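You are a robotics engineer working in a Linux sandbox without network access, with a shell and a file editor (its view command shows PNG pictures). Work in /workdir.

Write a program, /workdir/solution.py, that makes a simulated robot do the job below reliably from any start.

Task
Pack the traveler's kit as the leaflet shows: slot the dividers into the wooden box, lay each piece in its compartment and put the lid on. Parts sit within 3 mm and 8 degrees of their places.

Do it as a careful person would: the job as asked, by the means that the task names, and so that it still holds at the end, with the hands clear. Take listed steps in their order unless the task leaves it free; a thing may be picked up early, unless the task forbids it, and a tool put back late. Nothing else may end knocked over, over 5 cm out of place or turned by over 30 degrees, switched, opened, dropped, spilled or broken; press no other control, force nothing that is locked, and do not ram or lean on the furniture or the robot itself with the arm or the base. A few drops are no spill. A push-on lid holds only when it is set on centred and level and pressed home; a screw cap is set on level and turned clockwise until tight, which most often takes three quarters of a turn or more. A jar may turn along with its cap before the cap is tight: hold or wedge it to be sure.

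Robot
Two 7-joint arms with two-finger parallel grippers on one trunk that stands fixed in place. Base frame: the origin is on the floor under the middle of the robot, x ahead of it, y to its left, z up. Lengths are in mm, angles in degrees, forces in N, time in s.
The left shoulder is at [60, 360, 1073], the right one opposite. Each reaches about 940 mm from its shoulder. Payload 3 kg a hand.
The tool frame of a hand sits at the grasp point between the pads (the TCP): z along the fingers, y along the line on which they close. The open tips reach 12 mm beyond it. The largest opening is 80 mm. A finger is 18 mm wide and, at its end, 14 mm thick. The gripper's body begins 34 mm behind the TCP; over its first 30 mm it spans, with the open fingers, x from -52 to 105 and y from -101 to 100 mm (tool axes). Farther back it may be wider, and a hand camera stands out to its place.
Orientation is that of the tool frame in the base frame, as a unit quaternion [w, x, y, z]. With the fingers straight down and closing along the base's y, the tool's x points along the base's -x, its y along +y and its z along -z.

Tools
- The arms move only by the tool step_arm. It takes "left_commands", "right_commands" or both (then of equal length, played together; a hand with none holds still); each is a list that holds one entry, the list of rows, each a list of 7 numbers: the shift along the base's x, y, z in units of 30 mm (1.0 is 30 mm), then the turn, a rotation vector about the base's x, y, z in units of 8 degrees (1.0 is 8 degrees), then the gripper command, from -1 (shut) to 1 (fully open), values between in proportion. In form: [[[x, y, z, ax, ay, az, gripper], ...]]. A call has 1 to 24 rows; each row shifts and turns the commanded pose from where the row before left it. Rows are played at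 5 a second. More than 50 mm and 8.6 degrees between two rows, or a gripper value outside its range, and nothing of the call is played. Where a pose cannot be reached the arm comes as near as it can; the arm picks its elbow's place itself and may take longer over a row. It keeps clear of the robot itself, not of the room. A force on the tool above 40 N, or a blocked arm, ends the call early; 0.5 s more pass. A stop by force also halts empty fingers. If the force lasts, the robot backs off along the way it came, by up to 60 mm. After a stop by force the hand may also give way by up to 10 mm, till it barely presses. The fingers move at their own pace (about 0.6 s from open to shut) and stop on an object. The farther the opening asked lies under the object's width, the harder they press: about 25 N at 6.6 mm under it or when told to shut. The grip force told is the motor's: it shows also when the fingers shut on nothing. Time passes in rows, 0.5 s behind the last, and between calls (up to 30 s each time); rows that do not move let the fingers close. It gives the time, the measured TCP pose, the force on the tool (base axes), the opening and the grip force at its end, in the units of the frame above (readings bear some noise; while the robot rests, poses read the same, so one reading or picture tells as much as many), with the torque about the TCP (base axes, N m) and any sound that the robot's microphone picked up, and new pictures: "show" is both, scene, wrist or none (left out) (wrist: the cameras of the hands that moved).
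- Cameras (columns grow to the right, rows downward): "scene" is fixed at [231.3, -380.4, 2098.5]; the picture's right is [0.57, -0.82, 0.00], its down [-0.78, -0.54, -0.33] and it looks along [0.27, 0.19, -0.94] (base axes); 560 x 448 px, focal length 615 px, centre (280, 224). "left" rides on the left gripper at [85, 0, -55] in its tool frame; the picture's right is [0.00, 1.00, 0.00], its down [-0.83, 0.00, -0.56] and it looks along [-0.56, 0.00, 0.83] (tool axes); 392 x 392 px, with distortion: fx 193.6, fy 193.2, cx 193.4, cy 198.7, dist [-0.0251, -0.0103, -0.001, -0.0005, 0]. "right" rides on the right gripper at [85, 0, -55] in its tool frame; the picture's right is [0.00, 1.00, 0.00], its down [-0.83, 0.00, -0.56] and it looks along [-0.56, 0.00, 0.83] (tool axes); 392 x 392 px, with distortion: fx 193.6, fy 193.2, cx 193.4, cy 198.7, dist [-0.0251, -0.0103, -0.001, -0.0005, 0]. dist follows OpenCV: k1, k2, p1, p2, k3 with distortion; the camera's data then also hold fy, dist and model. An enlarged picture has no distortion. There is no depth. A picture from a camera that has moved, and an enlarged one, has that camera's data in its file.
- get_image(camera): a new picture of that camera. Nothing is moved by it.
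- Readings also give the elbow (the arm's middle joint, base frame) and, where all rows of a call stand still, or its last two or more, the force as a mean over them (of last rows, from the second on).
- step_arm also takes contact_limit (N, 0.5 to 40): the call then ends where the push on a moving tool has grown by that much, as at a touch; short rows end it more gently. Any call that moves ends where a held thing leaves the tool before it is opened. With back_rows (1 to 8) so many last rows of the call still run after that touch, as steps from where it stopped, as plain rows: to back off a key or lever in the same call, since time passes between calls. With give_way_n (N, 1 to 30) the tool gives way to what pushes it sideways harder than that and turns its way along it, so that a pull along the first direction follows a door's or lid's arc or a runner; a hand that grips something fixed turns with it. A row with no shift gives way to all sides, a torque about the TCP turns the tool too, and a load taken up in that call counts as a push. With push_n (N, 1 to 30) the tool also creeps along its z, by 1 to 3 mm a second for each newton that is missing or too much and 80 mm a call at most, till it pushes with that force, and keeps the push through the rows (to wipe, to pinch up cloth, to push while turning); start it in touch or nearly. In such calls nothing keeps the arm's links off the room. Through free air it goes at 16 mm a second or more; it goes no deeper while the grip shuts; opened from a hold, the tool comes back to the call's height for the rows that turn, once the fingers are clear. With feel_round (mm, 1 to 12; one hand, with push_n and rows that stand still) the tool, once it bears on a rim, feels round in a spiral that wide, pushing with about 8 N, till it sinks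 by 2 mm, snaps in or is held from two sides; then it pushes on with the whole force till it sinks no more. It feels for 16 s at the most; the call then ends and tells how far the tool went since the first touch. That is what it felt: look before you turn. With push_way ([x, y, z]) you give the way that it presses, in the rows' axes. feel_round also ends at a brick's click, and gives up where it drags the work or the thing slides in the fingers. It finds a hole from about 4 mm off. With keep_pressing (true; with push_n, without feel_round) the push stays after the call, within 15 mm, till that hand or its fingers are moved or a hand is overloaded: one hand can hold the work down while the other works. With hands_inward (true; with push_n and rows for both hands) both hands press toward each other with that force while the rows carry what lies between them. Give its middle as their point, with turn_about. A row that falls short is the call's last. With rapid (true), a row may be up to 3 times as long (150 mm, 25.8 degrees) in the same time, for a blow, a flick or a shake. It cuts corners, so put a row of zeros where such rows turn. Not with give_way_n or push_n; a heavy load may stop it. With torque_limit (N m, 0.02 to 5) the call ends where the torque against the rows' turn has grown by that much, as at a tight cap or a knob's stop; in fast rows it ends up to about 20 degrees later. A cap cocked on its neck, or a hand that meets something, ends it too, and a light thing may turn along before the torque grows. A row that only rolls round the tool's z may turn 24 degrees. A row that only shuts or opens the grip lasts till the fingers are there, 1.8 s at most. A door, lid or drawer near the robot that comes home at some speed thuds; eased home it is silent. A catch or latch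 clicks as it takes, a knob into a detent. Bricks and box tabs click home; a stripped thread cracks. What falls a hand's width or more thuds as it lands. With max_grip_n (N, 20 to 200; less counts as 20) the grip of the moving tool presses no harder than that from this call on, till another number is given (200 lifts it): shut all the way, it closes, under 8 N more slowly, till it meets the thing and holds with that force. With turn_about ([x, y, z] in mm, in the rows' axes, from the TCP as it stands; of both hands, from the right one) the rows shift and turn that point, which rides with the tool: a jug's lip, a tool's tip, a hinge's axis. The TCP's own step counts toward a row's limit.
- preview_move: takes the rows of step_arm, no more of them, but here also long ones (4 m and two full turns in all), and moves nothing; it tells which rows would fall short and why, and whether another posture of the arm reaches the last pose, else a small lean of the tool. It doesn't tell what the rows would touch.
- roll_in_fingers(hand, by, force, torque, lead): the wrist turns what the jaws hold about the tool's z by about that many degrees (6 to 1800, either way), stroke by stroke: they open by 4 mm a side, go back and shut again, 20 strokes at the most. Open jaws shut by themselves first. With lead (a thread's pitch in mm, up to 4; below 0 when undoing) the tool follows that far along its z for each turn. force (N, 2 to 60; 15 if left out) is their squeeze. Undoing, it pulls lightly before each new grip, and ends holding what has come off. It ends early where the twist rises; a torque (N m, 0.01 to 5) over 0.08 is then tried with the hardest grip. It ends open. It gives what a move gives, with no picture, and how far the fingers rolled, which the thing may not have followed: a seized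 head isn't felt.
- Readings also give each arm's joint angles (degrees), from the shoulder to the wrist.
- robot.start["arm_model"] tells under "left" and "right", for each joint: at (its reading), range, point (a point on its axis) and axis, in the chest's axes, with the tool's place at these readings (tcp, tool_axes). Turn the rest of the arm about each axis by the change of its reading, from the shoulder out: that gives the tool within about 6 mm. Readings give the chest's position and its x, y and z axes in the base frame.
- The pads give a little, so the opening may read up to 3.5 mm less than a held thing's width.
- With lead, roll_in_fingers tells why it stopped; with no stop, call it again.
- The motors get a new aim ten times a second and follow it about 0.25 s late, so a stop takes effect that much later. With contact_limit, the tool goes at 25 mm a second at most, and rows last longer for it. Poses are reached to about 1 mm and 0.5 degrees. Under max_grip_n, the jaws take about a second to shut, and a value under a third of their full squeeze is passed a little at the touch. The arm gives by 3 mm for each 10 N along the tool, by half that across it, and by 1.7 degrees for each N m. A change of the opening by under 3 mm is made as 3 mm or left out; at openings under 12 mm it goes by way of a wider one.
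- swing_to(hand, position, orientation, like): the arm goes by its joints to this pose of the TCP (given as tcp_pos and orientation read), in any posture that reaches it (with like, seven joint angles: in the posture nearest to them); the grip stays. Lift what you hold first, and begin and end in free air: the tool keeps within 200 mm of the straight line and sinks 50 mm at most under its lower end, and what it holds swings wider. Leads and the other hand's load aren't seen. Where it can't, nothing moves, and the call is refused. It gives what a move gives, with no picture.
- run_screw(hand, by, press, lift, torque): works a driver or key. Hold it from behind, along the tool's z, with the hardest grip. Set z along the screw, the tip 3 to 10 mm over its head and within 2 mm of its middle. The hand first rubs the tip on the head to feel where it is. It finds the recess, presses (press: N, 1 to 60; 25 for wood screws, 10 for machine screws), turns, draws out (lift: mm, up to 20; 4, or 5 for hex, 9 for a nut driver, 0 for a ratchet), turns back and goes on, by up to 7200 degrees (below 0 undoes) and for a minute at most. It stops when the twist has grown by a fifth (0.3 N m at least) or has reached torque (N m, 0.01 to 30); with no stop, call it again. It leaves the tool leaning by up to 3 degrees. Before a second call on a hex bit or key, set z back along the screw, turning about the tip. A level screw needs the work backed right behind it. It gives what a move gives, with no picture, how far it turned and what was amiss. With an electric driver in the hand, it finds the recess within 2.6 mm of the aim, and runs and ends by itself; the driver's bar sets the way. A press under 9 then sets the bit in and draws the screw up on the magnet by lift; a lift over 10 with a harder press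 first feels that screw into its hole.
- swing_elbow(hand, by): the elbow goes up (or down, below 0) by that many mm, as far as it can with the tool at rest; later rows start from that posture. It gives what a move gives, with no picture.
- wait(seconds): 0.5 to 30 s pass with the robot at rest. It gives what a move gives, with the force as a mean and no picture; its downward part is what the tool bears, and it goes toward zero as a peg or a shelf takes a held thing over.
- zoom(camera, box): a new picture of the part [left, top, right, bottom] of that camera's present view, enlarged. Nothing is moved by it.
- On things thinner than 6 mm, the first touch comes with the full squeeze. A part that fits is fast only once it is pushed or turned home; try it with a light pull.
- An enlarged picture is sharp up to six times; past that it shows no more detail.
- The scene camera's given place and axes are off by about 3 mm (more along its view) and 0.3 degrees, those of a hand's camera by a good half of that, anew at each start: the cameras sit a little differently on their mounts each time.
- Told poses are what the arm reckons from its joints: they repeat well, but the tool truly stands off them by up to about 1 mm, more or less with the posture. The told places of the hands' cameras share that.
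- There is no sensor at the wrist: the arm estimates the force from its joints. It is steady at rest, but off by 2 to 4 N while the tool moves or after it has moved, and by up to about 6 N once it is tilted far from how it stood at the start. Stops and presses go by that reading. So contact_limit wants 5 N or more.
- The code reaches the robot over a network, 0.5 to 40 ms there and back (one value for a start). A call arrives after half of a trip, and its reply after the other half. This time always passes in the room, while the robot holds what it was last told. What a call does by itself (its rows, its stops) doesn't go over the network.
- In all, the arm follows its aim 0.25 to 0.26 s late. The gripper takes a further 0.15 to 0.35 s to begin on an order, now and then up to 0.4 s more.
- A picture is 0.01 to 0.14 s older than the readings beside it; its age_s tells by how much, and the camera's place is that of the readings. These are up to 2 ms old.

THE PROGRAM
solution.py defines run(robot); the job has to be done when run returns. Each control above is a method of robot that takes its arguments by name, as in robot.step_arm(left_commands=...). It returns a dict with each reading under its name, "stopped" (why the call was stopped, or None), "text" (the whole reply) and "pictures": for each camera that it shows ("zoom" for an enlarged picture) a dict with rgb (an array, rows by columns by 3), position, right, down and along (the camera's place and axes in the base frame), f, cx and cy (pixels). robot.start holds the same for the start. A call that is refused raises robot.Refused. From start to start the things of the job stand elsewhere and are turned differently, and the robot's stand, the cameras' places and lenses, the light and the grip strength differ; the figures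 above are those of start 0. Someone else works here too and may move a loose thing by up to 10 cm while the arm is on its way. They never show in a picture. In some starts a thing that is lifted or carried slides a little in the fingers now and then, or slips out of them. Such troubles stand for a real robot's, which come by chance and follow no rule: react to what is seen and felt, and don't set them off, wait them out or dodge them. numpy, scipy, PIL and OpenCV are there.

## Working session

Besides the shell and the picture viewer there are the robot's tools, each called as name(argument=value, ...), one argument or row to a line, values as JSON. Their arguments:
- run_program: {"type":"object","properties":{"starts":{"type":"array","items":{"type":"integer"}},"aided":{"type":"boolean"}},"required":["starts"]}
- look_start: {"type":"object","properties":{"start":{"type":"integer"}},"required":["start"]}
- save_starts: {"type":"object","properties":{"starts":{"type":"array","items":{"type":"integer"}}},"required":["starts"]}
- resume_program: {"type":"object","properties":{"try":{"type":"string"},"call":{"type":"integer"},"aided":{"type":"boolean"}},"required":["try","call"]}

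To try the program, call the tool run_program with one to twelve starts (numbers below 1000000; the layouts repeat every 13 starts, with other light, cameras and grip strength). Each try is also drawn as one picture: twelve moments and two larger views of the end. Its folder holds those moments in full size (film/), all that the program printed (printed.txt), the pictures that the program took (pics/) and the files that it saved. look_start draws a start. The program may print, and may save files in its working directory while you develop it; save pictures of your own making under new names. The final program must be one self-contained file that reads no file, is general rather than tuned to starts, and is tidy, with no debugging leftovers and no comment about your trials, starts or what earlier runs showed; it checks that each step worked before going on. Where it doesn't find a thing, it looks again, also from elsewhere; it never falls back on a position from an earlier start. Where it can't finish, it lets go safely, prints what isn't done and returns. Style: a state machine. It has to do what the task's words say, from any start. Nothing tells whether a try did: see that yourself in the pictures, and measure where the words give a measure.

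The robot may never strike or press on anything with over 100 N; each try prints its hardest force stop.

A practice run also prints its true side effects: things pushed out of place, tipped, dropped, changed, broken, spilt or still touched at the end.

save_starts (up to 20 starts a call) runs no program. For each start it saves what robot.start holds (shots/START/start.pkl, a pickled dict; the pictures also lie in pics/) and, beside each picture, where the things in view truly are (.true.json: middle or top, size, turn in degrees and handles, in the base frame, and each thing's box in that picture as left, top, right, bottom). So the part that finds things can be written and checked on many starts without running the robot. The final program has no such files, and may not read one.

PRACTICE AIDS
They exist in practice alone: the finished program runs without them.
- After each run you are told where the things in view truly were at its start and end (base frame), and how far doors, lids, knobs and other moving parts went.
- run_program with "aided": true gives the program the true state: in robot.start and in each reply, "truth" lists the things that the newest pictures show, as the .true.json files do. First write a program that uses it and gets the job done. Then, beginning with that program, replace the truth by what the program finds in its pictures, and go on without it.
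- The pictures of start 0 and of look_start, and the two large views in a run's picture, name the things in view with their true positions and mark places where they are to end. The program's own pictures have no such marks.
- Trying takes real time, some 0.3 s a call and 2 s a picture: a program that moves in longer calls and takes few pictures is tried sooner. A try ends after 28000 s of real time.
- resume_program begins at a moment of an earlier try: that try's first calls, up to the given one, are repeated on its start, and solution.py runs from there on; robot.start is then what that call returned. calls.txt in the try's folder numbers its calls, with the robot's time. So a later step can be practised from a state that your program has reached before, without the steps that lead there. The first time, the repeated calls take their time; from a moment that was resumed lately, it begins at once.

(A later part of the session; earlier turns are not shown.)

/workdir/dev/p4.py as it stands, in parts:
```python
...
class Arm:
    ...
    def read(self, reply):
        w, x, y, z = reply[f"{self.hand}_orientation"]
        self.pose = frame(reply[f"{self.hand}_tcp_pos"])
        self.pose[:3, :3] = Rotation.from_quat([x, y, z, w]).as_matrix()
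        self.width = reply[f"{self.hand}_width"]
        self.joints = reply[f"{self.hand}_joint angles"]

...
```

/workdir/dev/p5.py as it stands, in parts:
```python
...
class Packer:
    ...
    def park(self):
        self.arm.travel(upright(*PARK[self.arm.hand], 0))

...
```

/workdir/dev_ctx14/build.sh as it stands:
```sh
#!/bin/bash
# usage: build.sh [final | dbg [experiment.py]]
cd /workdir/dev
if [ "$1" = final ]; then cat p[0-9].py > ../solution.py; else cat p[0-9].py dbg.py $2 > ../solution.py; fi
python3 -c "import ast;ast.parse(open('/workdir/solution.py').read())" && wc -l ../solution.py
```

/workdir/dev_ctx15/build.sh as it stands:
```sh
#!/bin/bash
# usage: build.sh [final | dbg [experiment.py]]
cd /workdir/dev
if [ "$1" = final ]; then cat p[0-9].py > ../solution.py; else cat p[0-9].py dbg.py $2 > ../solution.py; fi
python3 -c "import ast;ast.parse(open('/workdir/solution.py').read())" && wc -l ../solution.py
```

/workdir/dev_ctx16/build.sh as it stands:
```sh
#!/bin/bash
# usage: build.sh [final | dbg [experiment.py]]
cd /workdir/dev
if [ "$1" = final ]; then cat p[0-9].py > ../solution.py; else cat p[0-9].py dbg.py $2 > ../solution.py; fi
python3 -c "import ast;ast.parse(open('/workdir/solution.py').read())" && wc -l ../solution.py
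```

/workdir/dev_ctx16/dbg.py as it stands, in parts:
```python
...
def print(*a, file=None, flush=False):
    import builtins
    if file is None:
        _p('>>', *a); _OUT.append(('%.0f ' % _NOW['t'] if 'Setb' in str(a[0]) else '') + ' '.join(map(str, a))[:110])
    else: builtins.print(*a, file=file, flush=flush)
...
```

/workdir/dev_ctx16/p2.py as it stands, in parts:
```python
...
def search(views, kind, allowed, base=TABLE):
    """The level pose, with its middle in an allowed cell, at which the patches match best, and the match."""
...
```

```bash
cd /workdir && python3 - <<'E'
import re
p='/workdir/dev/p5.py'; s=open(p).read()
parts=re.split(r'(?=\n    def )',s); out=[]
for part in parts:
    if re.search(r'\n        arm(, [\w(), ]+)? = self\.arm\b',part):
        head,sep,tail=re.split(r'(\n        arm(?:, [\w(), ]+)? = self\.arm\b[^\n]*)',part,maxsplit=1)
        if 'self.arm.' in tail: print(part.split('(')[0].strip(), tail.count('self.arm.'))
        part=head+sep+tail.replace('self.arm.','arm.')
    out.append(part)
open(p,'w').write(''.join(out))
E
sed -n 1,290p dev/p2.py
```

```text
def set_down 1
def slide_box 3
def hover 1
def drag 1
def stage 1
def lay 1
def fit_lid 1
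def verify_lid 1

# ----------------------------------------------------------------------------------- seeing

CAMERA_PLACE = np.array([85.0, 0.0, -55.0])
CAMERA_AXES = np.array([[0, 1, 0], [-0.8264, 0, -0.5632], [-0.5632, 0, 0.8264]])
GAMMA = 1.5
GLARE = 5.5  # the log brightness at which colours are lost
HUES = {  # hue, its tolerance, least and greatest saturation, in log colour ratios
    "red": (-5, 13, 0.58, 9), "pink": (24, 24, 0.2, 0.72), "wood": (-50, 26, 0.17, 9),
    "yellow": (-74, 17, 0.2, 9), "green": (-148, 20, 0.13, 9), "teal": (180, 17, 0.3, 9),
    "blue": (122, 28, 0.16, 9),
}


def soft_step(value, width):
    return np.clip(0.5 + value / (2 * width), 0, 1)


def hand_blocks(opening):
    """The gripper's body and fingers as blocks (x, y, length, width, bottom, top) in the tool frame."""
    layers = ((-0.3, 15.5, -5, 13), (1, 25, -18, -5), (7, 35, -36, -18))
    fingers = [block(21, outer - inner, high, 0, side * (opening + inner + outer) / 2, low)
               for side in (-1, 1) for inner, outer, low, high in layers]
    return [block(68, 220, -34, bottom=-76), *fingers]


def blocked(eye, points, pose, blocks):
    """Which of the points the blocks at this pose hide from the eye."""
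    back = inverse(pose)
    eye, rays = apply(back, eye), apply(back, points) - apply(back, eye)
    rays = np.where(np.abs(rays) < 1e-6, 1e-6, rays)
    hidden = np.zeros(len(points), bool)
    for x, y, length, width, bottom, top in blocks:
        first = (np.array([x - length / 2, y - width / 2, bottom]) - eye) / rays
        second = (np.array([x + length / 2, y + width / 2, top]) - eye) / rays
        enter, leave = np.minimum(first, second).max(1), np.maximum(first, second).min(1)
        hidden |= (enter + 0.003 < leave) & (enter < 0.993) & (leave > 0)
    return hidden


def in_sight(tool, points, screens):
    """Which points the camera would see, past the (pose, blocks) screens, with the hand at this pose."""
    local = (apply(inverse(tool), points) - CAMERA_PLACE) @ CAMERA_AXES.T
    seen = (np.abs(local[:, :2]) < 0.9 * local[:, 2:]).all(1)
    for pose, blocks in [(tool, hand_blocks(20)), *screens]:
        seen &= ~blocked(apply(tool, CAMERA_PLACE), points, pose, blocks)
    return seen


class View:
    """An enlarged picture of a hand camera, with the state of that hand."""

    def __init__(self, picture, tool, opening, mount, cast):
        self.tool, self.mount, self.cast = tool, mount, cast
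        self.screens = [(tool, hand_blocks(opening))]
        self.told = frame(apply(tool, CAMERA_PLACE))  # from the tool's reading, so that camera and fingers agree
        self.told[:3, :3] = np.transpose([picture[axis] for axis in ("right", "down", "along")])
        self.focal, self.centre = picture["f"], np.array([picture["cx"], picture["cy"]]) - 0.5
        light = np.log(cv2.GaussianBlur(picture["rgb"].astype(np.float32), (0, 0), 0.7) + 12)
        self.tones = np.dstack([light.mean(2), light[..., 0] - light[..., 1], light[..., 2] - light[..., 1]])
        self.size = np.array(self.tones.shape[1::-1])

    def camera(self, mount=None):
        """The camera's pose, corrected by how it truly sits on its mount."""
        seat = self.tool @ frame(CAMERA_PLACE)
        return seat @ (self.mount if mount is None else mount) @ inverse(seat) @ self.told

    def project(self, points, mount=None):
        local = apply(inverse(self.camera(mount)), points)
        return self.focal * local[:, :2] / np.maximum(local[:, 2:], 1e-3) + self.centre

    def shows(self, points, screens=()):
        """Which points lie in the picture, clear of the hand and of the (pose, blocks) screens."""
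        pixels = self.project(points)
        seen = ((pixels > 3) & (pixels < self.size - 4)).all(1)
        for pose, blocks in [*self.screens, *screens]:
            seen[seen] = ~blocked(self.camera()[:3, 3], points[seen], pose, blocks)
        return seen

    def sample(self, pixels, image=None):
        image = self.tones if image is None else image
        count = pixels.size // 2
        rows = np.resize(np.clip(pixels, -9, 9999).astype(np.float32), (count // 1000 + 1, 1000, 2))
        values = cv2.remap(image, rows, None, cv2.INTER_LINEAR, borderMode=cv2.BORDER_REPLICATE)
        return values.reshape(-1, *image.shape[2:])[:count].reshape(pixels.shape[:-1] + image.shape[2:])

    def colour(self, name, tones):
        """For each of these tones, how much it is of that colour, from 0 to 1."""
        chroma = tones[..., 1:] - self.cast
        saturation = np.linalg.norm(chroma, axis=-1)
        if name in HUES:
            hue, tolerance, least, most = HUES[name]
            off = np.abs(wrap(np.degrees(np.arctan2(chroma[..., 1], chroma[..., 0])) - hue))
            return soft_step(tolerance - off, 5) * soft_step(np.minimum(saturation - least, most - saturation), 0.06)
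        grey = np.median(tones[saturation <= max(0.12, saturation.min()), 0])
        return soft_step(0.2 - saturation, 0.05) * soft_step(tones[..., 0] - grey - 0.25, 0.1)


def table_cast(views):
    """The colour ratios of the bare grey table, which show the camera's cast."""
    points = grid(span(580, 880, 8), span(-480, 220, 8), [TABLE])
    chroma = np.vstack([view.sample(view.project(points[view.shows(points)]))[:, 1:] for view in views])
    cast = np.median(chroma, axis=0)
    for radius in (0.3, 0.15, 0.1, 0.1):
        cast = np.median(chroma[np.linalg.norm(chroma - cast, axis=1) < radius], axis=0)
    return cast


def edge_profiles(view, pixels, normals, reach, golden):
    """How sharply the picture changes along each normal, and its brightness, at every half pixel within reach."""
    steps = np.arange(-reach - 1, reach + 1.1, 0.5)
    across = pixels[:, None] + steps[:, None] * normals[:, None]
    along = normals[:, None, ::-1] * [1, -1]
    tones = sum(view.sample(across + side * along) for side in (-1.5, 0, 1.5)) / 3
    change = (tones[:, 4:] - tones[:, :-4]) * np.float32([1.0, 1.3, 1.3])
    change = np.maximum(-1.5 * change[..., 2], 0) if golden else np.linalg.norm(change, axis=-1)
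    return np.stack([np.maximum(change - 0.8 * cv2.blur(change, (21, 1)), 0), tones[:, 2:-2, 0], change], -1)


def facing(edges, eye):
    sight = unit(eye - edges[:, :3])
    return np.maximum((edges[:, 6:9] * sight).sum(1), (edges[:, 9:] * sight).sum(1)) > 0.06


def edge_evidence(views, edges, place, values, screens, radius, golden):
    """Edge profiles at the model's visible edge points, and how each value shifts these points."""
    profiles, slopes = [], []
    for view in views:
        pose, mount = place(view, values)
        points = apply(pose, edges[:, :3])
        keep = facing(edges, apply(inverse(pose), view.camera()[:3, 3])) & view.shows(points, screens(pose))
        if not keep.any():
            continue
        pixels = view.project(points[keep], mount)
        tangents = view.project(apply(pose, edges[keep, :3] + 0.1 * edges[keep, 3:6]), mount) - pixels
        normals = unit(tangents)[:, ::-1] * [1, -1]
        columns = []
        for nudge in np.eye(len(values)) * 0.01:
            pose, mount = place(view, values + nudge)
            columns.append(((view.project(apply(pose, edges[keep, :3]), mount) - pixels) * normals).sum(1) / 0.01)
        slopes.append(np.column_stack(columns))
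        profiles.append(edge_profiles(view, pixels, normals, radius, golden))
    if not slopes:
        return np.zeros(0), np.zeros(0)
    return np.vstack(profiles), np.vstack(slopes)


def best_shift(profiles, slopes, ranges):
    """The change of the values, within their ranges, that lays most model points on edges."""
    random = np.random.default_rng(0)
    strength = profiles / (profiles + 0.06)
    count, middle = len(profiles), profiles.shape[1] // 2
    scale = np.minimum(np.sqrt((slopes ** 2).mean(0)) * ranges, middle / 2)
    trials = random.uniform(-1, 1, (2500, len(ranges)))
    trials[0] = 0
    for blur in np.geomspace(max(scale.max() / 10, 1.0), 0.6, 5):
        smooth = cv2.GaussianBlur(strength, (0, 1), 2 * blur)
        index = np.rint(2 * (trials * ranges) @ slopes.T).astype(int) + middle
        scores = smooth[np.arange(count), np.clip(index, 0, 2 * middle)].mean(1)
        best = trials[np.argsort(-scores)[:60]]
        spread = random.normal(size=(1200, len(ranges))) * np.minimum(blur / np.maximum(scale, 1e-6), 0.4)
        trials = np.clip(np.vstack([best, np.tile(best, (20, 1)) + spread]), -1, 1)
    return best[0] * ranges


def align(views, edges, place, ranges, screens=lambda pose: (), golden=False):
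    """Finds the values for which place(view, values) -> (pose, mount) lays the edges on the pictures.

    Returns them with the share of the visible edge points that the pictures bear out.
    """
    ranges = np.asarray(ranges, float)
    values = np.zeros(len(ranges))
    for radius, share in ((60, 1.0), (24, 0.25)):
        profiles, slopes = edge_evidence(views, edges, place, values, screens, radius, golden)
        if len(slopes) < 10:
            return values, 0.0
        values += best_shift(profiles[..., 0], slopes, share * ranges)
    for radius in (3, 2, 2):
        profiles, slopes = edge_evidence(views, edges, place, values, screens, radius, golden)
        if len(slopes) < 10:
            return values, 0.0
        sharpness, light, change = profiles.transpose(2, 0, 1)
        strength = sharpness.max(1) / (sharpness.max(1) + 0.06)
        change = change * np.exp(GAMMA * (light - light[:, :1]))  # in log tones an edge shifts to its dark side
        peaks = np.maximum(change - 0.7 * change.max(1, keepdims=True), 0) + 1e-9
        offsets = peaks @ np.linspace(-radius, radius, peaks.shape[1]) / peaks.sum(1)
        change = np.zeros(len(values))
        for _ in range(4):
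            weights = strength ** 2 / (1 + ((offsets - slopes @ change) / 0.6) ** 2)
            stiffness = 4 / ranges ** 2
            change = np.linalg.solve(slopes.T @ (slopes * weights[:, None]) + np.diag(stiffness),
                                     slopes.T @ (weights * offsets) - stiffness * values)
        values += change
    scale = views[0].focal / np.linalg.norm((views[0].camera() - place(views[0], values)[0])[:3, 3])
    borne = (np.abs(offsets - slopes @ change) < np.clip(0.55 * scale, 1, 1.5)) & (strength > 0.33)
    stakes = slopes[:, :2] ** 2
    return values, float(min(borne.mean(), 2 * (borne @ stakes / stakes.sum(0)).min()))


CELL = 2.0
CORNER = np.array([480.0, -720.0])
SHAPE = (280, 560)


def cell_points(z):
    return at_height(grid(np.arange(SHAPE[0]), np.arange(SHAPE[1])) * CELL + CORNER, z)


def cells_of(points):
    """The index of the cells in which the points lie."""
    cells = np.rint((points[..., :2] - CORNER) / CELL).astype(int).clip(0, np.array(SHAPE) - 1)
    return cells[..., 0], cells[..., 1]


def paint(raster, outline, value, corner=CORNER, cell=CELL):
    corners = np.rint((outline[:, :2] - corner)[:, ::-1] / cell * 16).astype(np.int32)
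    return cv2.fillPoly(raster, [corners], float(value), shift=4)


def footprint(name, pose, margin=0.0):
    return apply(pose, at_height(KINDS[name].outline(margin), 0))[:, :2]


def corners_of(name, pose):
    outline = KINDS[name].outline()
    return apply(pose, np.vstack([at_height(outline, 0), at_height(outline, KINDS[name].size[2])]))


def colour_map(views, colour, z):
    """How much of that colour the pictures show in each cell of the level plane at z."""
    points = cell_points(z)
    total, count = np.zeros((2, len(points)), np.float32)
    for view in views:
        seen = view.shows(points)
        total[seen] += view.sample(view.project(points[seen]), view.colour(colour, view.tones))
        count += seen
    return (total / np.maximum(count, 1)).reshape(SHAPE)


def search(views, kind, allowed, base=TABLE):
    """The level pose, with its middle in an allowed cell, at which the patches match best, and the match."""
    maps = {colour: colour_map(views, colour, base + kind.face) for colour in {p[1] for p in kind.patches}}
    half = int(max(np.linalg.norm(p[0], axis=1).max() for p in kind.patches) / CELL) + 2
    best = (-np.inf, None)
    for yaw in np.arange(0, kind.turn, 3 if kind.size[0] > 100 else 7.5) if kind.turn else [0.0]:
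        match = 0
        for colour, plane in maps.items():
            weights = np.zeros((2 * half + 1,) * 2, np.float32)
            for outline, _, weight in [p for p in kind.patches if p[1] == colour]:
                paint(weights, apply(frame(yaw=yaw), at_height(outline, 0)), weight, -half * CELL)
            for weight in set(np.unique(weights)) - {0}:
                weights[weights == weight] /= (weights == weight).sum()
            match = match + cv2.filter2D(plane, -1, weights, borderType=cv2.BORDER_CONSTANT)
        match = np.where(allowed, match, -9)
        cell = np.unravel_index(match.argmax(), SHAPE)
        if match[cell] > best[0]:
            best = float(match[cell]), frame((*(CORNER + CELL * np.array(cell)), base), yaw)
    return best[1], best[0]


def likely_spots(views, name, untried):
    """The poses, best first and each with its match, at which the colours suggest that thing."""
    for _ in range(12):
        pose, match = search(views, KINDS[name], untried > 0)
        if match < 0.3:
            return
        yield pose, match
        paint(untried, footprint(name, pose, 10), 0)


def border(plane, starts, yaws, sideways):
    """The line through one of the starts past which the plane's value rises most.

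    It is given as a pose whose x points across the line, at one of the yaws.
    """
    best = (-np.inf, None)
    for yaw in yaws:
        offsets = apply(frame(yaw=yaw), grid([-10, -6, -2, 2, 6, 10], sideways, [0]))[:, :2]
        values = plane[cells_of(starts[:, None] + offsets)].reshape(len(starts), 2, -1).mean(2)
        rise = values[:, 1] - values[:, 0]
        if rise.max() > best[0]:
            best = float(rise.max()), frame((*starts[rise.argmax()], TABLE), yaw)
    return best[1]


def box_model(fittings):
    """The edges and blocks of the box with these dividers in it."""
    edges, blocks = [KINDS["box"].edges], list(WALLS)
    for name in fittings:
        place, length = PLACES[name], KINDS[name].size[0]
```

```bash
cd /workdir && dev/build.sh final && awk 'length>120' solution.py && cp solution.py final_v3.py.txt && rm -rf dev_ctx16 && cp -r dev dev_ctx16 && md5sum solution.py && cat dev/t/endchk.py && head -2 dev/t/end059.txt | cut -c1-400 && ls runs/059_start2002
```

```text
2407 ../solution.py
3613ce112c2d6cff58f521f0d19a63c2  solution.py
# usage: endchk.py < lines "start box:x,y,yaw name:x,y,z,yaw ..."
import sys,numpy as np
P={'long':(0,0,756),'s':None,'bee':(-79.5,34.5,753),'tree':(-79.5,-34.5,753),'teal':(-10.5,34.5,752),'stamp':(-10.5,-34.5,753),'pink':(69,34.5,753),'manila':(69,-34.5,752),'red':(-10.5,34.5,767),'key':(70.2,-33.5,762),'lid':(0,0,790)}
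for l in sys.stdin:
    w=l.split()
    if not w: continue
    d=[(x.split(':')[0],[float(v) for v in x.split(':')[1].split(',')]) for x in w[1:]]
    bx,by,byaw=d[0][1]; c,s=np.cos(np.radians(byaw)),np.sin(np.radians(byaw)); out=[]; worst=0; wa=0
    for n,(x,y,z,yaw) in d[1:]:
        u,v=(x-bx)*c+(y-by)*s,(y-by)*c-(x-bx)*s
        t=P[n] or (min((-45,24),key=lambda a:abs(a-u)),0,756)
        e=np.linalg.norm([u-t[0],v-t[1],z-t[2]]); per=180 if n in('s','lid') else 360
        a=0 if n in('teal','red') else abs((yaw-byaw-(90 if n=='s' else 0)+per/2)%per-per/2)
        out.append(f'{n} {e:.1f}/{a:.0f}'); worst=max(worst,e); wa=max(wa,a)
    print(w[0],f'worst {worst:.1f} mm {wa:.0f} deg |',' '.join(out),'| unlisted:',[n for n in P if n not in dict(d)])
2002 box:742,-123,-89 long:741,-123,756,-89 s:741,-78,756,-179 s:742,-147,756,-179 bee:775,-43,753,-89 tree:706,-43,753,-89 teal:776,-112,752,0 stamp:707,-113,753,-89 pink:777,-191,753,-89 manila:709,-193,752,-89 red:777,-113,767,0 key:710,-194,762,-89 lid:742,-123,790,-89
2003 box:702,-68,-37 long:702,-69,756,-37 s:667,-41,756,-127 s:721,-83,756,-127 bee:662,7,753,-37 tree:618,-48,753,-38 stamp:673,-89,753,-37 manila:737,-138,752,-37 red:715,-35,767,0 key:737,-138,762,-37 lid:702,-69,790,-37
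calls.txt
film
film.png
pics
printed.txt
solution.py
```

run_program(
  starts=[3003,3004,3005,3006,3007,3008,3009],
)

```text
start 3003: the program ran to its end; ended at 811 s after 661 calls; force stops 0; side effects: none; picture: runs/073_start3003/film.png
truly, at the start (base frame, mm): keepsake box middle [772.0, -143.0, 760.0], turned -89.0 degrees; long divider middle [668.0, 153.0, 755.0], turned -99.0 degrees; short divider middle [601.0, 164.0, 755.0], turned -99.0 degrees; short divider middle [634.0, 158.0, 755.0], turned -99.0 degrees; bee seal tin middle [771.0, -343.0, 748.0], turned 51.0 degrees; tree seal tin middle [694.0, -400.0, 748.0], turned 107.0 degrees; teal washi tape middle [836.0, -382.0, 747.0], turned -91.0 degrees; postage stamp box middle [629.0, -236.0, 748.0], turned -45.0 degrees; pink ticket bundle middle [592.0, -390.0, 748.0], turned 144.0 degrees; manila tag bundle middle [644.0, -482.0, 747.0], turned 40.0 degrees; red washi tape middle [806.0, -471.0, 747.0], turned -8.0 degrees; little brass key middle [615.0, -28.0, 753.0], turned -84.0 degrees; keepsake box lid middle [825.0, 128.0, 756.0], turned -89.0 degrees; divider rest middle [634.0, 158.0, 746.0], turned -99.0 degrees; key rest middle [613.0, -27.0, 745.0], turned -84.0 degrees; teal box inner wall middle [735.0, 327.0, 741.0], turned to -0.0 degrees (shut 90.0, open 0.0)
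truly, at the end (base frame, mm): keepsake box middle [739.0, -123.0, 760.0], turned -88.0 degrees; long divider middle [739.0, -124.0, 756.0], turned -88.0 degrees; short divider middle [738.0, -79.0, 756.0], turned -178.0 degrees; short divider middle [740.0, -147.0, 756.0], turned -179.0 degrees; bee seal tin middle [771.0, -43.0, 753.0], turned -89.0 degrees; teal washi tape middle [772.0, -112.0, 752.0], turned -179.0 degrees; postage stamp box middle [704.0, -114.0, 753.0], turned -88.0 degrees; little brass key middle [708.0, -194.0, 762.0], turned -88.0 degrees; keepsake box lid middle [740.0, -124.0, 790.0], turned -89.0 degrees; teal box left front ear middle [607.0, 387.0, 741.0], turned to -0.0 degrees (shut 90.0, open 0.0); teal box left side middle [606.0, 489.0, 741.0], turned to 0.0 degrees (shut 90.0, open 0.0); teal box left back ear middle [607.0, 590.0, 741.0], turned to 0.0 degrees (shut 90.0, open 0.0); teal box front wall middle [735.0, 387.0, 741.0], turned to -0.0 degrees (shut 90.0, open 0.0); key rest middle [613.0, -27.0, 745.0], turned -84.0 degrees; teal box middle [735.0, 489.0, 741.0], turned 0.0 degrees; teal box wall top middle [735.0, 357.0, 741.0], turned to -0.0 degrees (shut 90.0, open 0.0)
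truly, parts that move: teal box inner wall turns from 90 (shut) to 0 (open) degrees: -0 at the start, -0 to -0 on the way, -0 at the end; teal box left front ear turns from 90 (shut) to 0 (open) degrees: -0 at the start, -0 to -0 on the way, -0 at the end; teal box left side turns from 90 (shut) to 0 (open) degrees: 0 at the start, 0 to 0 on the way, 0 at the end; teal box left back ear turns from 90 (shut) to 0 (open) degrees: 0 at the start, 0 to 0 on the way, 0 at the end; teal box wall top turns from 90 (shut) to 0 (open) degrees: -0 at the start, -0 to -0 on the way, -0 at the end; teal box front wall turns from 90 (shut) to 0 (open) degrees: -0 at the start, -0 to -0 on the way, -0 at the end
Setback: the tree tin has moved in the fingers.

start 3004: the program ran to its end; ended at 877 s after 715 calls; force stops 0; side effects: none; picture: runs/073_start3004/film.png
truly, at the start (base frame, mm): keepsake box middle [795.0, -131.0, 760.0], turned -92.0 degrees; long divider middle [671.0, 136.0, 755.0], turned -79.0 degrees; short divider middle [605.0, 123.0, 755.0], turned -79.0 degrees; short divider middle [638.0, 130.0, 755.0], turned -79.0 degrees; bee seal tin middle [896.0, -335.0, 748.0], turned 111.0 degrees; tree seal tin middle [833.0, -459.0, 748.0], turned 161.0 degrees; teal washi tape middle [913.0, -122.0, 747.0], turned 162.0 degrees; postage stamp box middle [613.0, -37.0, 748.0], turned -133.0 degrees; pink ticket bundle middle [627.0, -424.0, 748.0], turned 36.0 degrees; manila tag bundle middle [781.0, -364.0, 747.0], turned -44.0 degrees; red washi tape middle [600.0, -257.0, 747.0], turned -128.0 degrees; little brass key middle [671.0, -240.0, 753.0], turned -73.0 degrees; keepsake box lid middle [824.0, 148.0, 756.0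], turned -105.0 degrees; divider rest middle [638.0, 130.0, 746.0], turned -79.0 degrees; key rest middle [670.0, -239.0, 745.0], turned -73.0 degrees; teal box left front ear middle [607.0, 387.0, 741.0], turned to -0.0 degrees (shut 90.0, open 0.0)
truly, at the end (base frame, mm): keepsake box middle [706.0, -71.0, 760.0], turned -38.0 degrees; long divider middle [706.0, -71.0, 756.0], turned -38.0 degrees; short divider middle [671.0, -43.0, 756.0], turned -128.0 degrees; short divider middle [725.0, -86.0, 756.0], turned -128.0 degrees; bee seal tin middle [667.0, 4.0, 753.0], turned -38.0 degrees; postage stamp box middle [676.0, -91.0, 753.0], turned -38.0 degrees; manila tag bundle middle [740.0, -140.0, 752.0], turned -37.0 degrees; red washi tape middle [720.0, -38.0, 767.0], turned -165.0 degrees; little brass key middle [740.0, -140.0, 762.0], turned -38.0 degrees; keepsake box lid middle [706.0, -71.0, 790.0], turned -38.0 degrees; key rest middle [670.0, -239.0, 745.0], turned -73.0 degrees; teal box left front ear middle [607.0, 387.0, 741.0], turned to -0.0 degrees (shut 90.0, open 0.0); teal box left side middle [606.0, 489.0, 741.0], turned to 0.0 degrees (shut 90.0, open 0.0); teal box left back ear middle [607.0, 590.0, 741.0], turned to 0.0 degrees (shut 90.0, open 0.0); teal box front wall middle [735.0, 387.0, 741.0], turned to -0.0 degrees (shut 90.0, open 0.0); teal box middle [735.0, 489.0, 741.0], turned 0.0 degrees
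truly, parts that move: teal box left front ear turns from 90 (shut) to 0 (open) degrees: -0 at the start, -0 to -0 on the way, -0 at the end; teal box left side turns from 90 (shut) to 0 (open) degrees: 0 at the start, 0 to 0 on the way, 0 at the end; teal box inner wall turns from 90 (shut) to 0 (open) degrees: -0 at the start, -0 to -0 on the way, -0 at the end; teal box wall top turns from 90 (shut) to 0 (open) degrees: -0 at the start, -0 to -0 on the way, -0 at the end; teal box left back ear turns from 90 (shut) to 0 (open) degrees: 0 at the start, 0 to 0 on the way, 0 at the end; teal box front wall turns from 90 (shut) to 0 (open) degrees: -0 at the start, -0 to -0 on the way, -0 at the end
Setback: the held thing slipped out of the fingers.
Setback: the held thing slipped out of the fingers.

start 3005: the program ran to its end; ended at 759 s after 635 calls; force stops 0; side effects: none; picture: runs/073_start3005/film.png
truly, at the start (base frame, mm): keepsake box middle [824.0, -139.0, 760.0], turned -89.0 degrees; long divider middle [657.0, 49.0, 755.0], turned -89.0 degrees; short divider middle [589.0, 48.0, 755.0], turned -89.0 degrees; short divider middle [623.0, 49.0, 755.0], turned -89.0 degrees; bee seal tin middle [709.0, -136.0, 748.0], turned -69.0 degrees; tree seal tin middle [594.0, -492.0, 748.0], turned -32.0 degrees; teal washi tape middle [810.0, -453.0, 747.0], turned 35.0 degrees; postage stamp box middle [596.0, -247.0, 748.0], turned 171.0 degrees; pink ticket bundle middle [643.0, -368.0, 748.0], turned -115.0 degrees; manila tag bundle middle [781.0, -342.0, 747.0], turned -58.0 degrees; red washi tape middle [852.0, -318.0, 747.0], turned -6.0 degrees; little brass key middle [587.0, -153.0, 753.0], turned -98.0 degrees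; keepsake box lid middle [786.0, 132.0, 756.0], turned -102.0 degrees; divider rest middle [623.0, 49.0, 746.0], turned -89.0 degrees; key rest middle [586.0, -152.0, 745.0], turned -98.0 degrees
truly, at the end (base frame, mm): keepsake box middle [747.0, -136.0, 760.0], turned -89.0 degrees; long divider middle [747.0, -135.0, 756.0], turned -89.0 degrees; short divider middle [748.0, -160.0, 756.0], turned -179.0 degrees; short divider middle [747.0, -91.0, 756.0], turned -179.0 degrees; bee seal tin middle [780.0, -56.0, 753.0], turned -89.0 degrees; teal washi tape middle [782.0, -125.0, 752.0], turned -129.0 degrees; postage stamp box middle [713.0, -126.0, 753.0], turned -89.0 degrees; pink ticket bundle middle [783.0, -205.0, 753.0], turned -89.0 degrees; manila tag bundle middle [714.0, -205.0, 752.0], turned -89.0 degrees; red washi tape middle [781.0, -124.0, 767.0], turned 56.0 degrees; little brass key middle [714.0, -206.0, 762.0], turned -89.0 degrees; keepsake box lid middle [748.0, -136.0, 790.0], turned -89.0 degrees; key rest middle [586.0, -152.0, 745.0], turned -98.0 degrees; teal box left front ear middle [607.0, 387.0, 741.0], turned to -0.0 degrees (shut 90.0, open 0.0); teal box left side middle [606.0, 489.0, 741.0], turned to 0.0 degrees (shut 90.0, open 0.0); teal box left back ear middle [607.0, 590.0, 741.0], turned to 0.0 degrees (shut 90.0, open 0.0)
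truly, parts that move: teal box left front ear turns from 90 (shut) to 0 (open) degrees: -0 at the start, -0 to -0 on the way, -0 at the end; teal box left side turns from 90 (shut) to 0 (open) degrees: 0 at the start, 0 to 0 on the way, 0 at the end; teal box left back ear turns from 90 (shut) to 0 (open) degrees: 0 at the start, 0 to 0 on the way, 0 at the end; teal box inner wall turns from 90 (shut) to 0 (open) degrees: -0 at the start, -0 to -0 on the way, -0 at the end; teal box wall top turns from 90 (shut) to 0 (open) degrees: -0 at the start, -0 to -0 on the way, -0 at the end
Setback: the box is not where it was.

start 3006: the program ran to its end; ended at 767 s after 632 calls; force stops 0; side effects: none; picture: runs/073_start3006/film.png
truly, at the start (base frame, mm): keepsake box middle [775.0, -130.0, 760.0], turned -90.0 degrees; long divider middle [667.0, 100.0, 755.0], turned -83.0 degrees; short divider middle [600.0, 92.0, 755.0], turned -83.0 degrees; short divider middle [634.0, 96.0, 755.0], turned -83.0 degrees; bee seal tin middle [902.0, -206.0, 748.0], turned -170.0 degrees; tree seal tin middle [643.0, -263.0, 748.0], turned -152.0 degrees; teal washi tape middle [916.0, -462.0, 747.0], turned -75.0 degrees; postage stamp box middle [790.0, -375.0, 748.0], turned -126.0 degrees; pink ticket bundle middle [647.0, -409.0, 748.0], turned -55.0 degrees; manila tag bundle middle [857.0, -303.0, 747.0], turned 94.0 degrees; red washi tape middle [778.0, -442.0, 747.0], turned 156.0 degrees; little brass key middle [605.0, -123.0, 753.0], turned -56.0 degrees; keepsake box lid middle [799.0, 139.0, 756.0], turned -89.0 degrees; divider rest middle [634.0, 96.0, 746.0], turned -83.0 degrees; key rest middle [604.0, -123.0, 745.0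], turned -56.0 degrees; teal box left front ear middle [607.0, 387.0, 741.0], turned to -0.0 degrees (shut 90.0, open 0.0)
truly, at the end (base frame, mm): keepsake box middle [749.0, -141.0, 760.0], turned -86.0 degrees; long divider middle [748.0, -141.0, 756.0], turned -86.0 degrees; short divider middle [751.0, -165.0, 756.0], turned -176.0 degrees; short divider middle [745.0, -96.0, 756.0], turned -176.0 degrees; tree seal tin middle [708.0, -66.0, 753.0], turned -85.0 degrees; teal washi tape middle [783.0, -128.0, 752.0], turned -161.0 degrees; postage stamp box middle [714.0, -134.0, 753.0], turned -85.0 degrees; pink ticket bundle middle [788.0, -207.0, 753.0], turned -86.0 degrees; manila tag bundle middle [720.0, -213.0, 752.0], turned -85.0 degrees; red washi tape middle [782.0, -128.0, 767.0], turned 146.0 degrees; little brass key middle [721.0, -214.0, 762.0], turned -86.0 degrees; keepsake box lid middle [748.0, -141.0, 790.0], turned -86.0 degrees; teal box left front ear middle [607.0, 387.0, 741.0], turned to -0.0 degrees (shut 90.0, open 0.0); teal box left side middle [606.0, 489.0, 741.0], turned to 0.0 degrees (shut 90.0, open 0.0); key rest middle [604.0, -123.0, 745.0], turned -56.0 degrees; teal box left back ear middle [607.0, 590.0, 741.0], turned to 0.0 degrees (shut 90.0, open 0.0)
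truly, parts that move: teal box left front ear turns from 90 (shut) to 0 (open) degrees: -0 at the start, -0 to -0 on the way, -0 at the end; teal box left side turns from 90 (shut) to 0 (open) degrees: 0 at the start, 0 to 0 on the way, 0 at the end; teal box left back ear turns from 90 (shut) to 0 (open) degrees: 0 at the start, 0 to 0 on the way, 0 at the end; teal box inner wall turns from 90 (shut) to 0 (open) degrees: -0 at the start, -0 to -0 on the way, -0 at the end; teal box wall top turns from 90 (shut) to 0 (open) degrees: -0 at the start, -0 to -0 on the way, -0 at the end

start 3007: the program ran to its end; ended at 797 s after 665 calls; force stops 0; side effects: none; picture: runs/073_start3007/film.png
truly, at the start (base frame, mm): keepsake box middle [740.0, -222.0, 760.0], turned -91.0 degrees; long divider middle [683.0, 70.0, 755.0], turned -88.0 degrees; short divider middle [615.0, 68.0, 755.0], turned -88.0 degrees; short divider middle [649.0, 69.0, 755.0], turned -88.0 degrees; bee seal tin middle [881.0, -251.0, 748.0], turned 26.0 degrees; tree seal tin middle [606.0, -402.0, 748.0], turned -94.0 degrees; teal washi tape middle [809.0, -517.0, 747.0], turned 174.0 degrees; postage stamp box middle [644.0, -583.0, 748.0], turned 174.0 degrees; pink ticket bundle middle [856.0, -423.0, 748.0], turned 136.0 degrees; manila tag bundle middle [683.0, -411.0, 747.0], turned 3.0 degrees; red washi tape middle [780.0, -452.0, 747.0], turned 159.0 degrees; little brass key middle [609.0, -237.0, 753.0], turned -112.0 degrees; keepsake box lid middle [823.0, 61.0, 756.0], turned -94.0 degrees; key rest middle [609.0, -235.0, 745.0], turned -112.0 degrees; divider rest middle [649.0, 69.0, 746.0], turned -88.0 degrees; teal box inner wall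 middle [735.0, 227.0, 741.0], turned to -0.0 degrees (shut 90.0, open 0.0)
truly, at the end (base frame, mm): keepsake box middle [740.0, -221.0, 760.0], turned -91.0 degrees; long divider middle [740.0, -221.0, 756.0], turned -91.0 degrees; short divider middle [740.0, -245.0, 756.0], turned 179.0 degrees; short divider middle [740.0, -176.0, 756.0], turned 179.0 degrees; bee seal tin middle [774.0, -143.0, 753.0], turned -90.0 degrees; pink ticket bundle middle [774.0, -290.0, 753.0], turned -91.0 degrees; little brass key middle [706.0, -290.0, 762.0], turned -91.0 degrees; keepsake box lid middle [741.0, -221.0, 790.0], turned -91.0 degrees; key rest middle [609.0, -235.0, 745.0], turned -112.0 degrees; teal box left side middle [606.0, 389.0, 741.0], turned to 0.0 degrees (shut 90.0, open 0.0); teal box left back ear middle [607.0, 490.0, 741.0], turned to 0.0 degrees (shut 90.0, open 0.0); teal box left front ear middle [607.0, 287.0, 741.0], turned to -0.0 degrees (shut 90.0, open 0.0); teal box left lid wing middle [616.0, 593.0, 741.0], turned to 0.0 degrees (shut 90.0, open 0.0); teal box middle [735.0, 389.0, 741.0], turned 0.0 degrees; teal box back wall middle [735.0, 491.0, 741.0], turned to -0.0 degrees (shut 90.0, open 0.0)
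truly, parts that move: teal box inner wall turns from 90 (shut) to 0 (open) degrees: -0 at the start, -0 to -0 on the way, -0 at the end; teal box left side turns from 90 (shut) to 0 (open) degrees: 0 at the start, 0 to 0 on the way, 0 at the end; teal box left back ear turns from 90 (shut) to 0 (open) degrees: 0 at the start, 0 to 0 on the way, 0 at the end; teal box left front ear turns from 90 (shut) to 0 (open) degrees: -0 at the start, -0 to -0 on the way, -0 at the end; teal box wall top turns from 90 (shut) to 0 (open) degrees: -0 at the start, -0 to -0 on the way, -0 at the end; teal box left lid wing turns from 90 (shut) to 0 (open) degrees: 0 at the start, 0 to 0 on the way, 0 at the end; teal box back wall turns from 90 (shut) to 0 (open) degrees: -0 at the start, -0 to -0 on the way, -0 at the end
Setback: the fingers found no bee tin.
Setback: the held thing slipped out of the fingers.
Setback: the held thing slipped out of the fingers.

start 3008: the program ran to its end; ended at 767 s after 633 calls; force stops 0; side effects: none; picture: runs/073_start3008/film.png
truly, at the start (base frame, mm): keepsake box middle [750.0, -150.0, 760.0], turned -93.0 degrees; long divider middle [688.0, 114.0, 755.0], turned -78.0 degrees; short divider middle [621.0, 100.0, 755.0], turned -78.0 degrees; short divider middle [654.0, 107.0, 755.0], turned -78.0 degrees; bee seal tin middle [882.0, -303.0, 748.0], turned -91.0 degrees; tree seal tin middle [715.0, -486.0, 748.0], turned -117.0 degrees; teal washi tape middle [647.0, -407.0, 747.0], turned -81.0 degrees; postage stamp box middle [867.0, -479.0, 748.0], turned 154.0 degrees; pink ticket bundle middle [629.0, -330.0, 748.0], turned 179.0 degrees; manila tag bundle middle [741.0, -406.0, 747.0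], turned 152.0 degrees; red washi tape middle [727.0, -328.0, 747.0], turned 53.0 degrees; little brass key middle [593.0, -64.0, 753.0], turned -63.0 degrees; keepsake box lid middle [820.0, 151.0, 756.0], turned -90.0 degrees; divider rest middle [654.0, 107.0, 746.0], turned -78.0 degrees; key rest middle [591.0, -63.0, 745.0], turned -63.0 degrees; teal box left front ear middle [607.0, 387.0, 741.0], turned to -0.0 degrees (shut 90.0, open 0.0)
truly, at the end (base frame, mm): keepsake box middle [745.0, -151.0, 760.0], turned -93.0 degrees; long divider middle [746.0, -151.0, 756.0], turned -93.0 degrees; short divider middle [744.0, -175.0, 756.0], turned 177.0 degrees; short divider middle [748.0, -106.0, 756.0], turned 177.0 degrees; bee seal tin middle [783.0, -73.0, 753.0], turned -92.0 degrees; teal washi tape middle [780.0, -142.0, 752.0], turned -174.0 degrees; postage stamp box middle [713.0, -138.0, 753.0], turned -93.0 degrees; pink ticket bundle middle [777.0, -221.0, 753.0], turned -93.0 degrees; manila tag bundle middle [708.0, -218.0, 752.0], turned -93.0 degrees; red washi tape middle [781.0, -143.0, 767.0], turned -39.0 degrees; little brass key middle [708.0, -219.0, 762.0], turned -93.0 degrees; keepsake box lid middle [746.0, -150.0, 790.0], turned -93.0 degrees; teal box left front ear middle [607.0, 387.0, 741.0], turned to -0.0 degrees (shut 90.0, open 0.0); teal box left side middle [606.0, 489.0, 741.0], turned to 0.0 degrees (shut 90.0, open 0.0); key rest middle [591.0, -63.0, 745.0], turned -63.0 degrees; teal box front wall middle [735.0, 387.0, 741.0], turned to -0.0 degrees (shut 90.0, open 0.0)
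truly, parts that move: teal box left front ear turns from 90 (shut) to 0 (open) degrees: -0 at the start, -0 to -0 on the way, -0 at the end; teal box left side turns from 90 (shut) to 0 (open) degrees: 0 at the start, 0 to 0 on the way, 0 at the end; teal box front wall turns from 90 (shut) to 0 (open) degrees: -0 at the start, -0 to -0 on the way, -0 at the end; teal box inner wall turns from 90 (shut) to 0 (open) degrees: -0 at the start, -0 to -0 on the way, -0 at the end; teal box wall top turns from 90 (shut) to 0 (open) degrees: -0 at the start, -0 to -0 on the way, -0 at the end

start 3009: the program ran to its end; ended at 933 s after 743 calls; force stops 0; side effects: none; picture: runs/073_start3009/film.png
truly, at the start (base frame, mm): keepsake box middle [779.0, -116.0, 760.0], turned -89.0 degrees; long divider middle [649.0, 148.0, 755.0], turned -95.0 degrees; short divider middle [581.0, 153.0, 755.0], turned -95.0 degrees; short divider middle [615.0, 150.0, 755.0], turned -95.0 degrees; bee seal tin middle [877.0, -448.0, 748.0], turned -18.0 degrees; tree seal tin middle [652.0, -458.0, 748.0], turned 31.0 degrees; teal washi tape middle [839.0, -312.0, 747.0], turned 142.0 degrees; postage stamp box middle [589.0, -70.0, 748.0], turned 90.0 degrees; pink ticket bundle middle [564.0, -194.0, 748.0], turned -109.0 degrees; manila tag bundle middle [763.0, -392.0, 747.0], turned 30.0 degrees; red washi tape middle [911.0, -113.0, 747.0], turned 125.0 degrees; little brass key middle [643.0, -159.0, 753.0], turned -80.0 degrees; keepsake box lid middle [805.0, 152.0, 756.0], turned -77.0 degrees; divider rest middle [615.0, 150.0, 746.0], turned -95.0 degrees; teal box inner wall middle [735.0, 327.0, 741.0], turned to -0.0 degrees (shut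 90.0, open 0.0); teal box wall top middle [735.0, 357.0, 741.0], turned to -0.0 degrees (shut 90.0, open 0.0)
truly, at the end (base frame, mm): keepsake box middle [747.0, -116.0, 760.0], turned -79.0 degrees; long divider middle [747.0, -116.0, 756.0], turned -79.0 degrees; short divider middle [739.0, -72.0, 756.0], turned -169.0 degrees; short divider middle [752.0, -139.0, 756.0], turned -169.0 degrees; teal washi tape middle [780.0, -99.0, 752.0], turned 63.0 degrees; postage stamp box middle [711.0, -111.0, 753.0], turned -79.0 degrees; pink ticket bundle middle [795.0, -177.0, 753.0], turned -79.0 degrees; red washi tape middle [779.0, -98.0, 767.0], turned 37.0 degrees; little brass key middle [728.0, -190.0, 762.0], turned -79.0 degrees; keepsake box lid middle [748.0, -116.0, 790.0], turned -79.0 degrees; teal box left front ear middle [607.0, 387.0, 741.0], turned to -0.0 degrees (shut 90.0, open 0.0); teal box left side middle [606.0, 489.0, 741.0], turned to 0.0 degrees (shut 90.0, open 0.0); key rest middle [641.0, -158.0, 745.0], turned -80.0 degrees; teal box front wall middle [735.0, 387.0, 741.0], turned to -0.0 degrees (shut 90.0, open 0.0); teal box middle [735.0, 489.0, 741.0], turned 0.0 degrees; teal box wall top middle [735.0, 357.0, 741.0], turned to -0.0 degrees (shut 90.0, open 0.0)
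truly, parts that move: teal box inner wall turns from 90 (shut) to 0 (open) degrees: -0 at the start, -0 to -0 on the way, -0 at the end; teal box wall top turns from 90 (shut) to 0 (open) degrees: -0 at the start, -0 to -0 on the way, -0 at the end; teal box left front ear turns from 90 (shut) to 0 (open) degrees: -0 at the start, -0 to -0 on the way, -0 at the end; teal box left side turns from 90 (shut) to 0 (open) degrees: 0 at the start, 0 to 0 on the way, 0 at the end; teal box front wall turns from 90 (shut) to 0 (open) degrees: -0 at the start, -0 to -0 on the way, -0 at the end
Setback: the bee tin has moved in the fingers.
Setback: the tree tin has moved in the fingers.
Setback: the held thing slipped out of the fingers.
```

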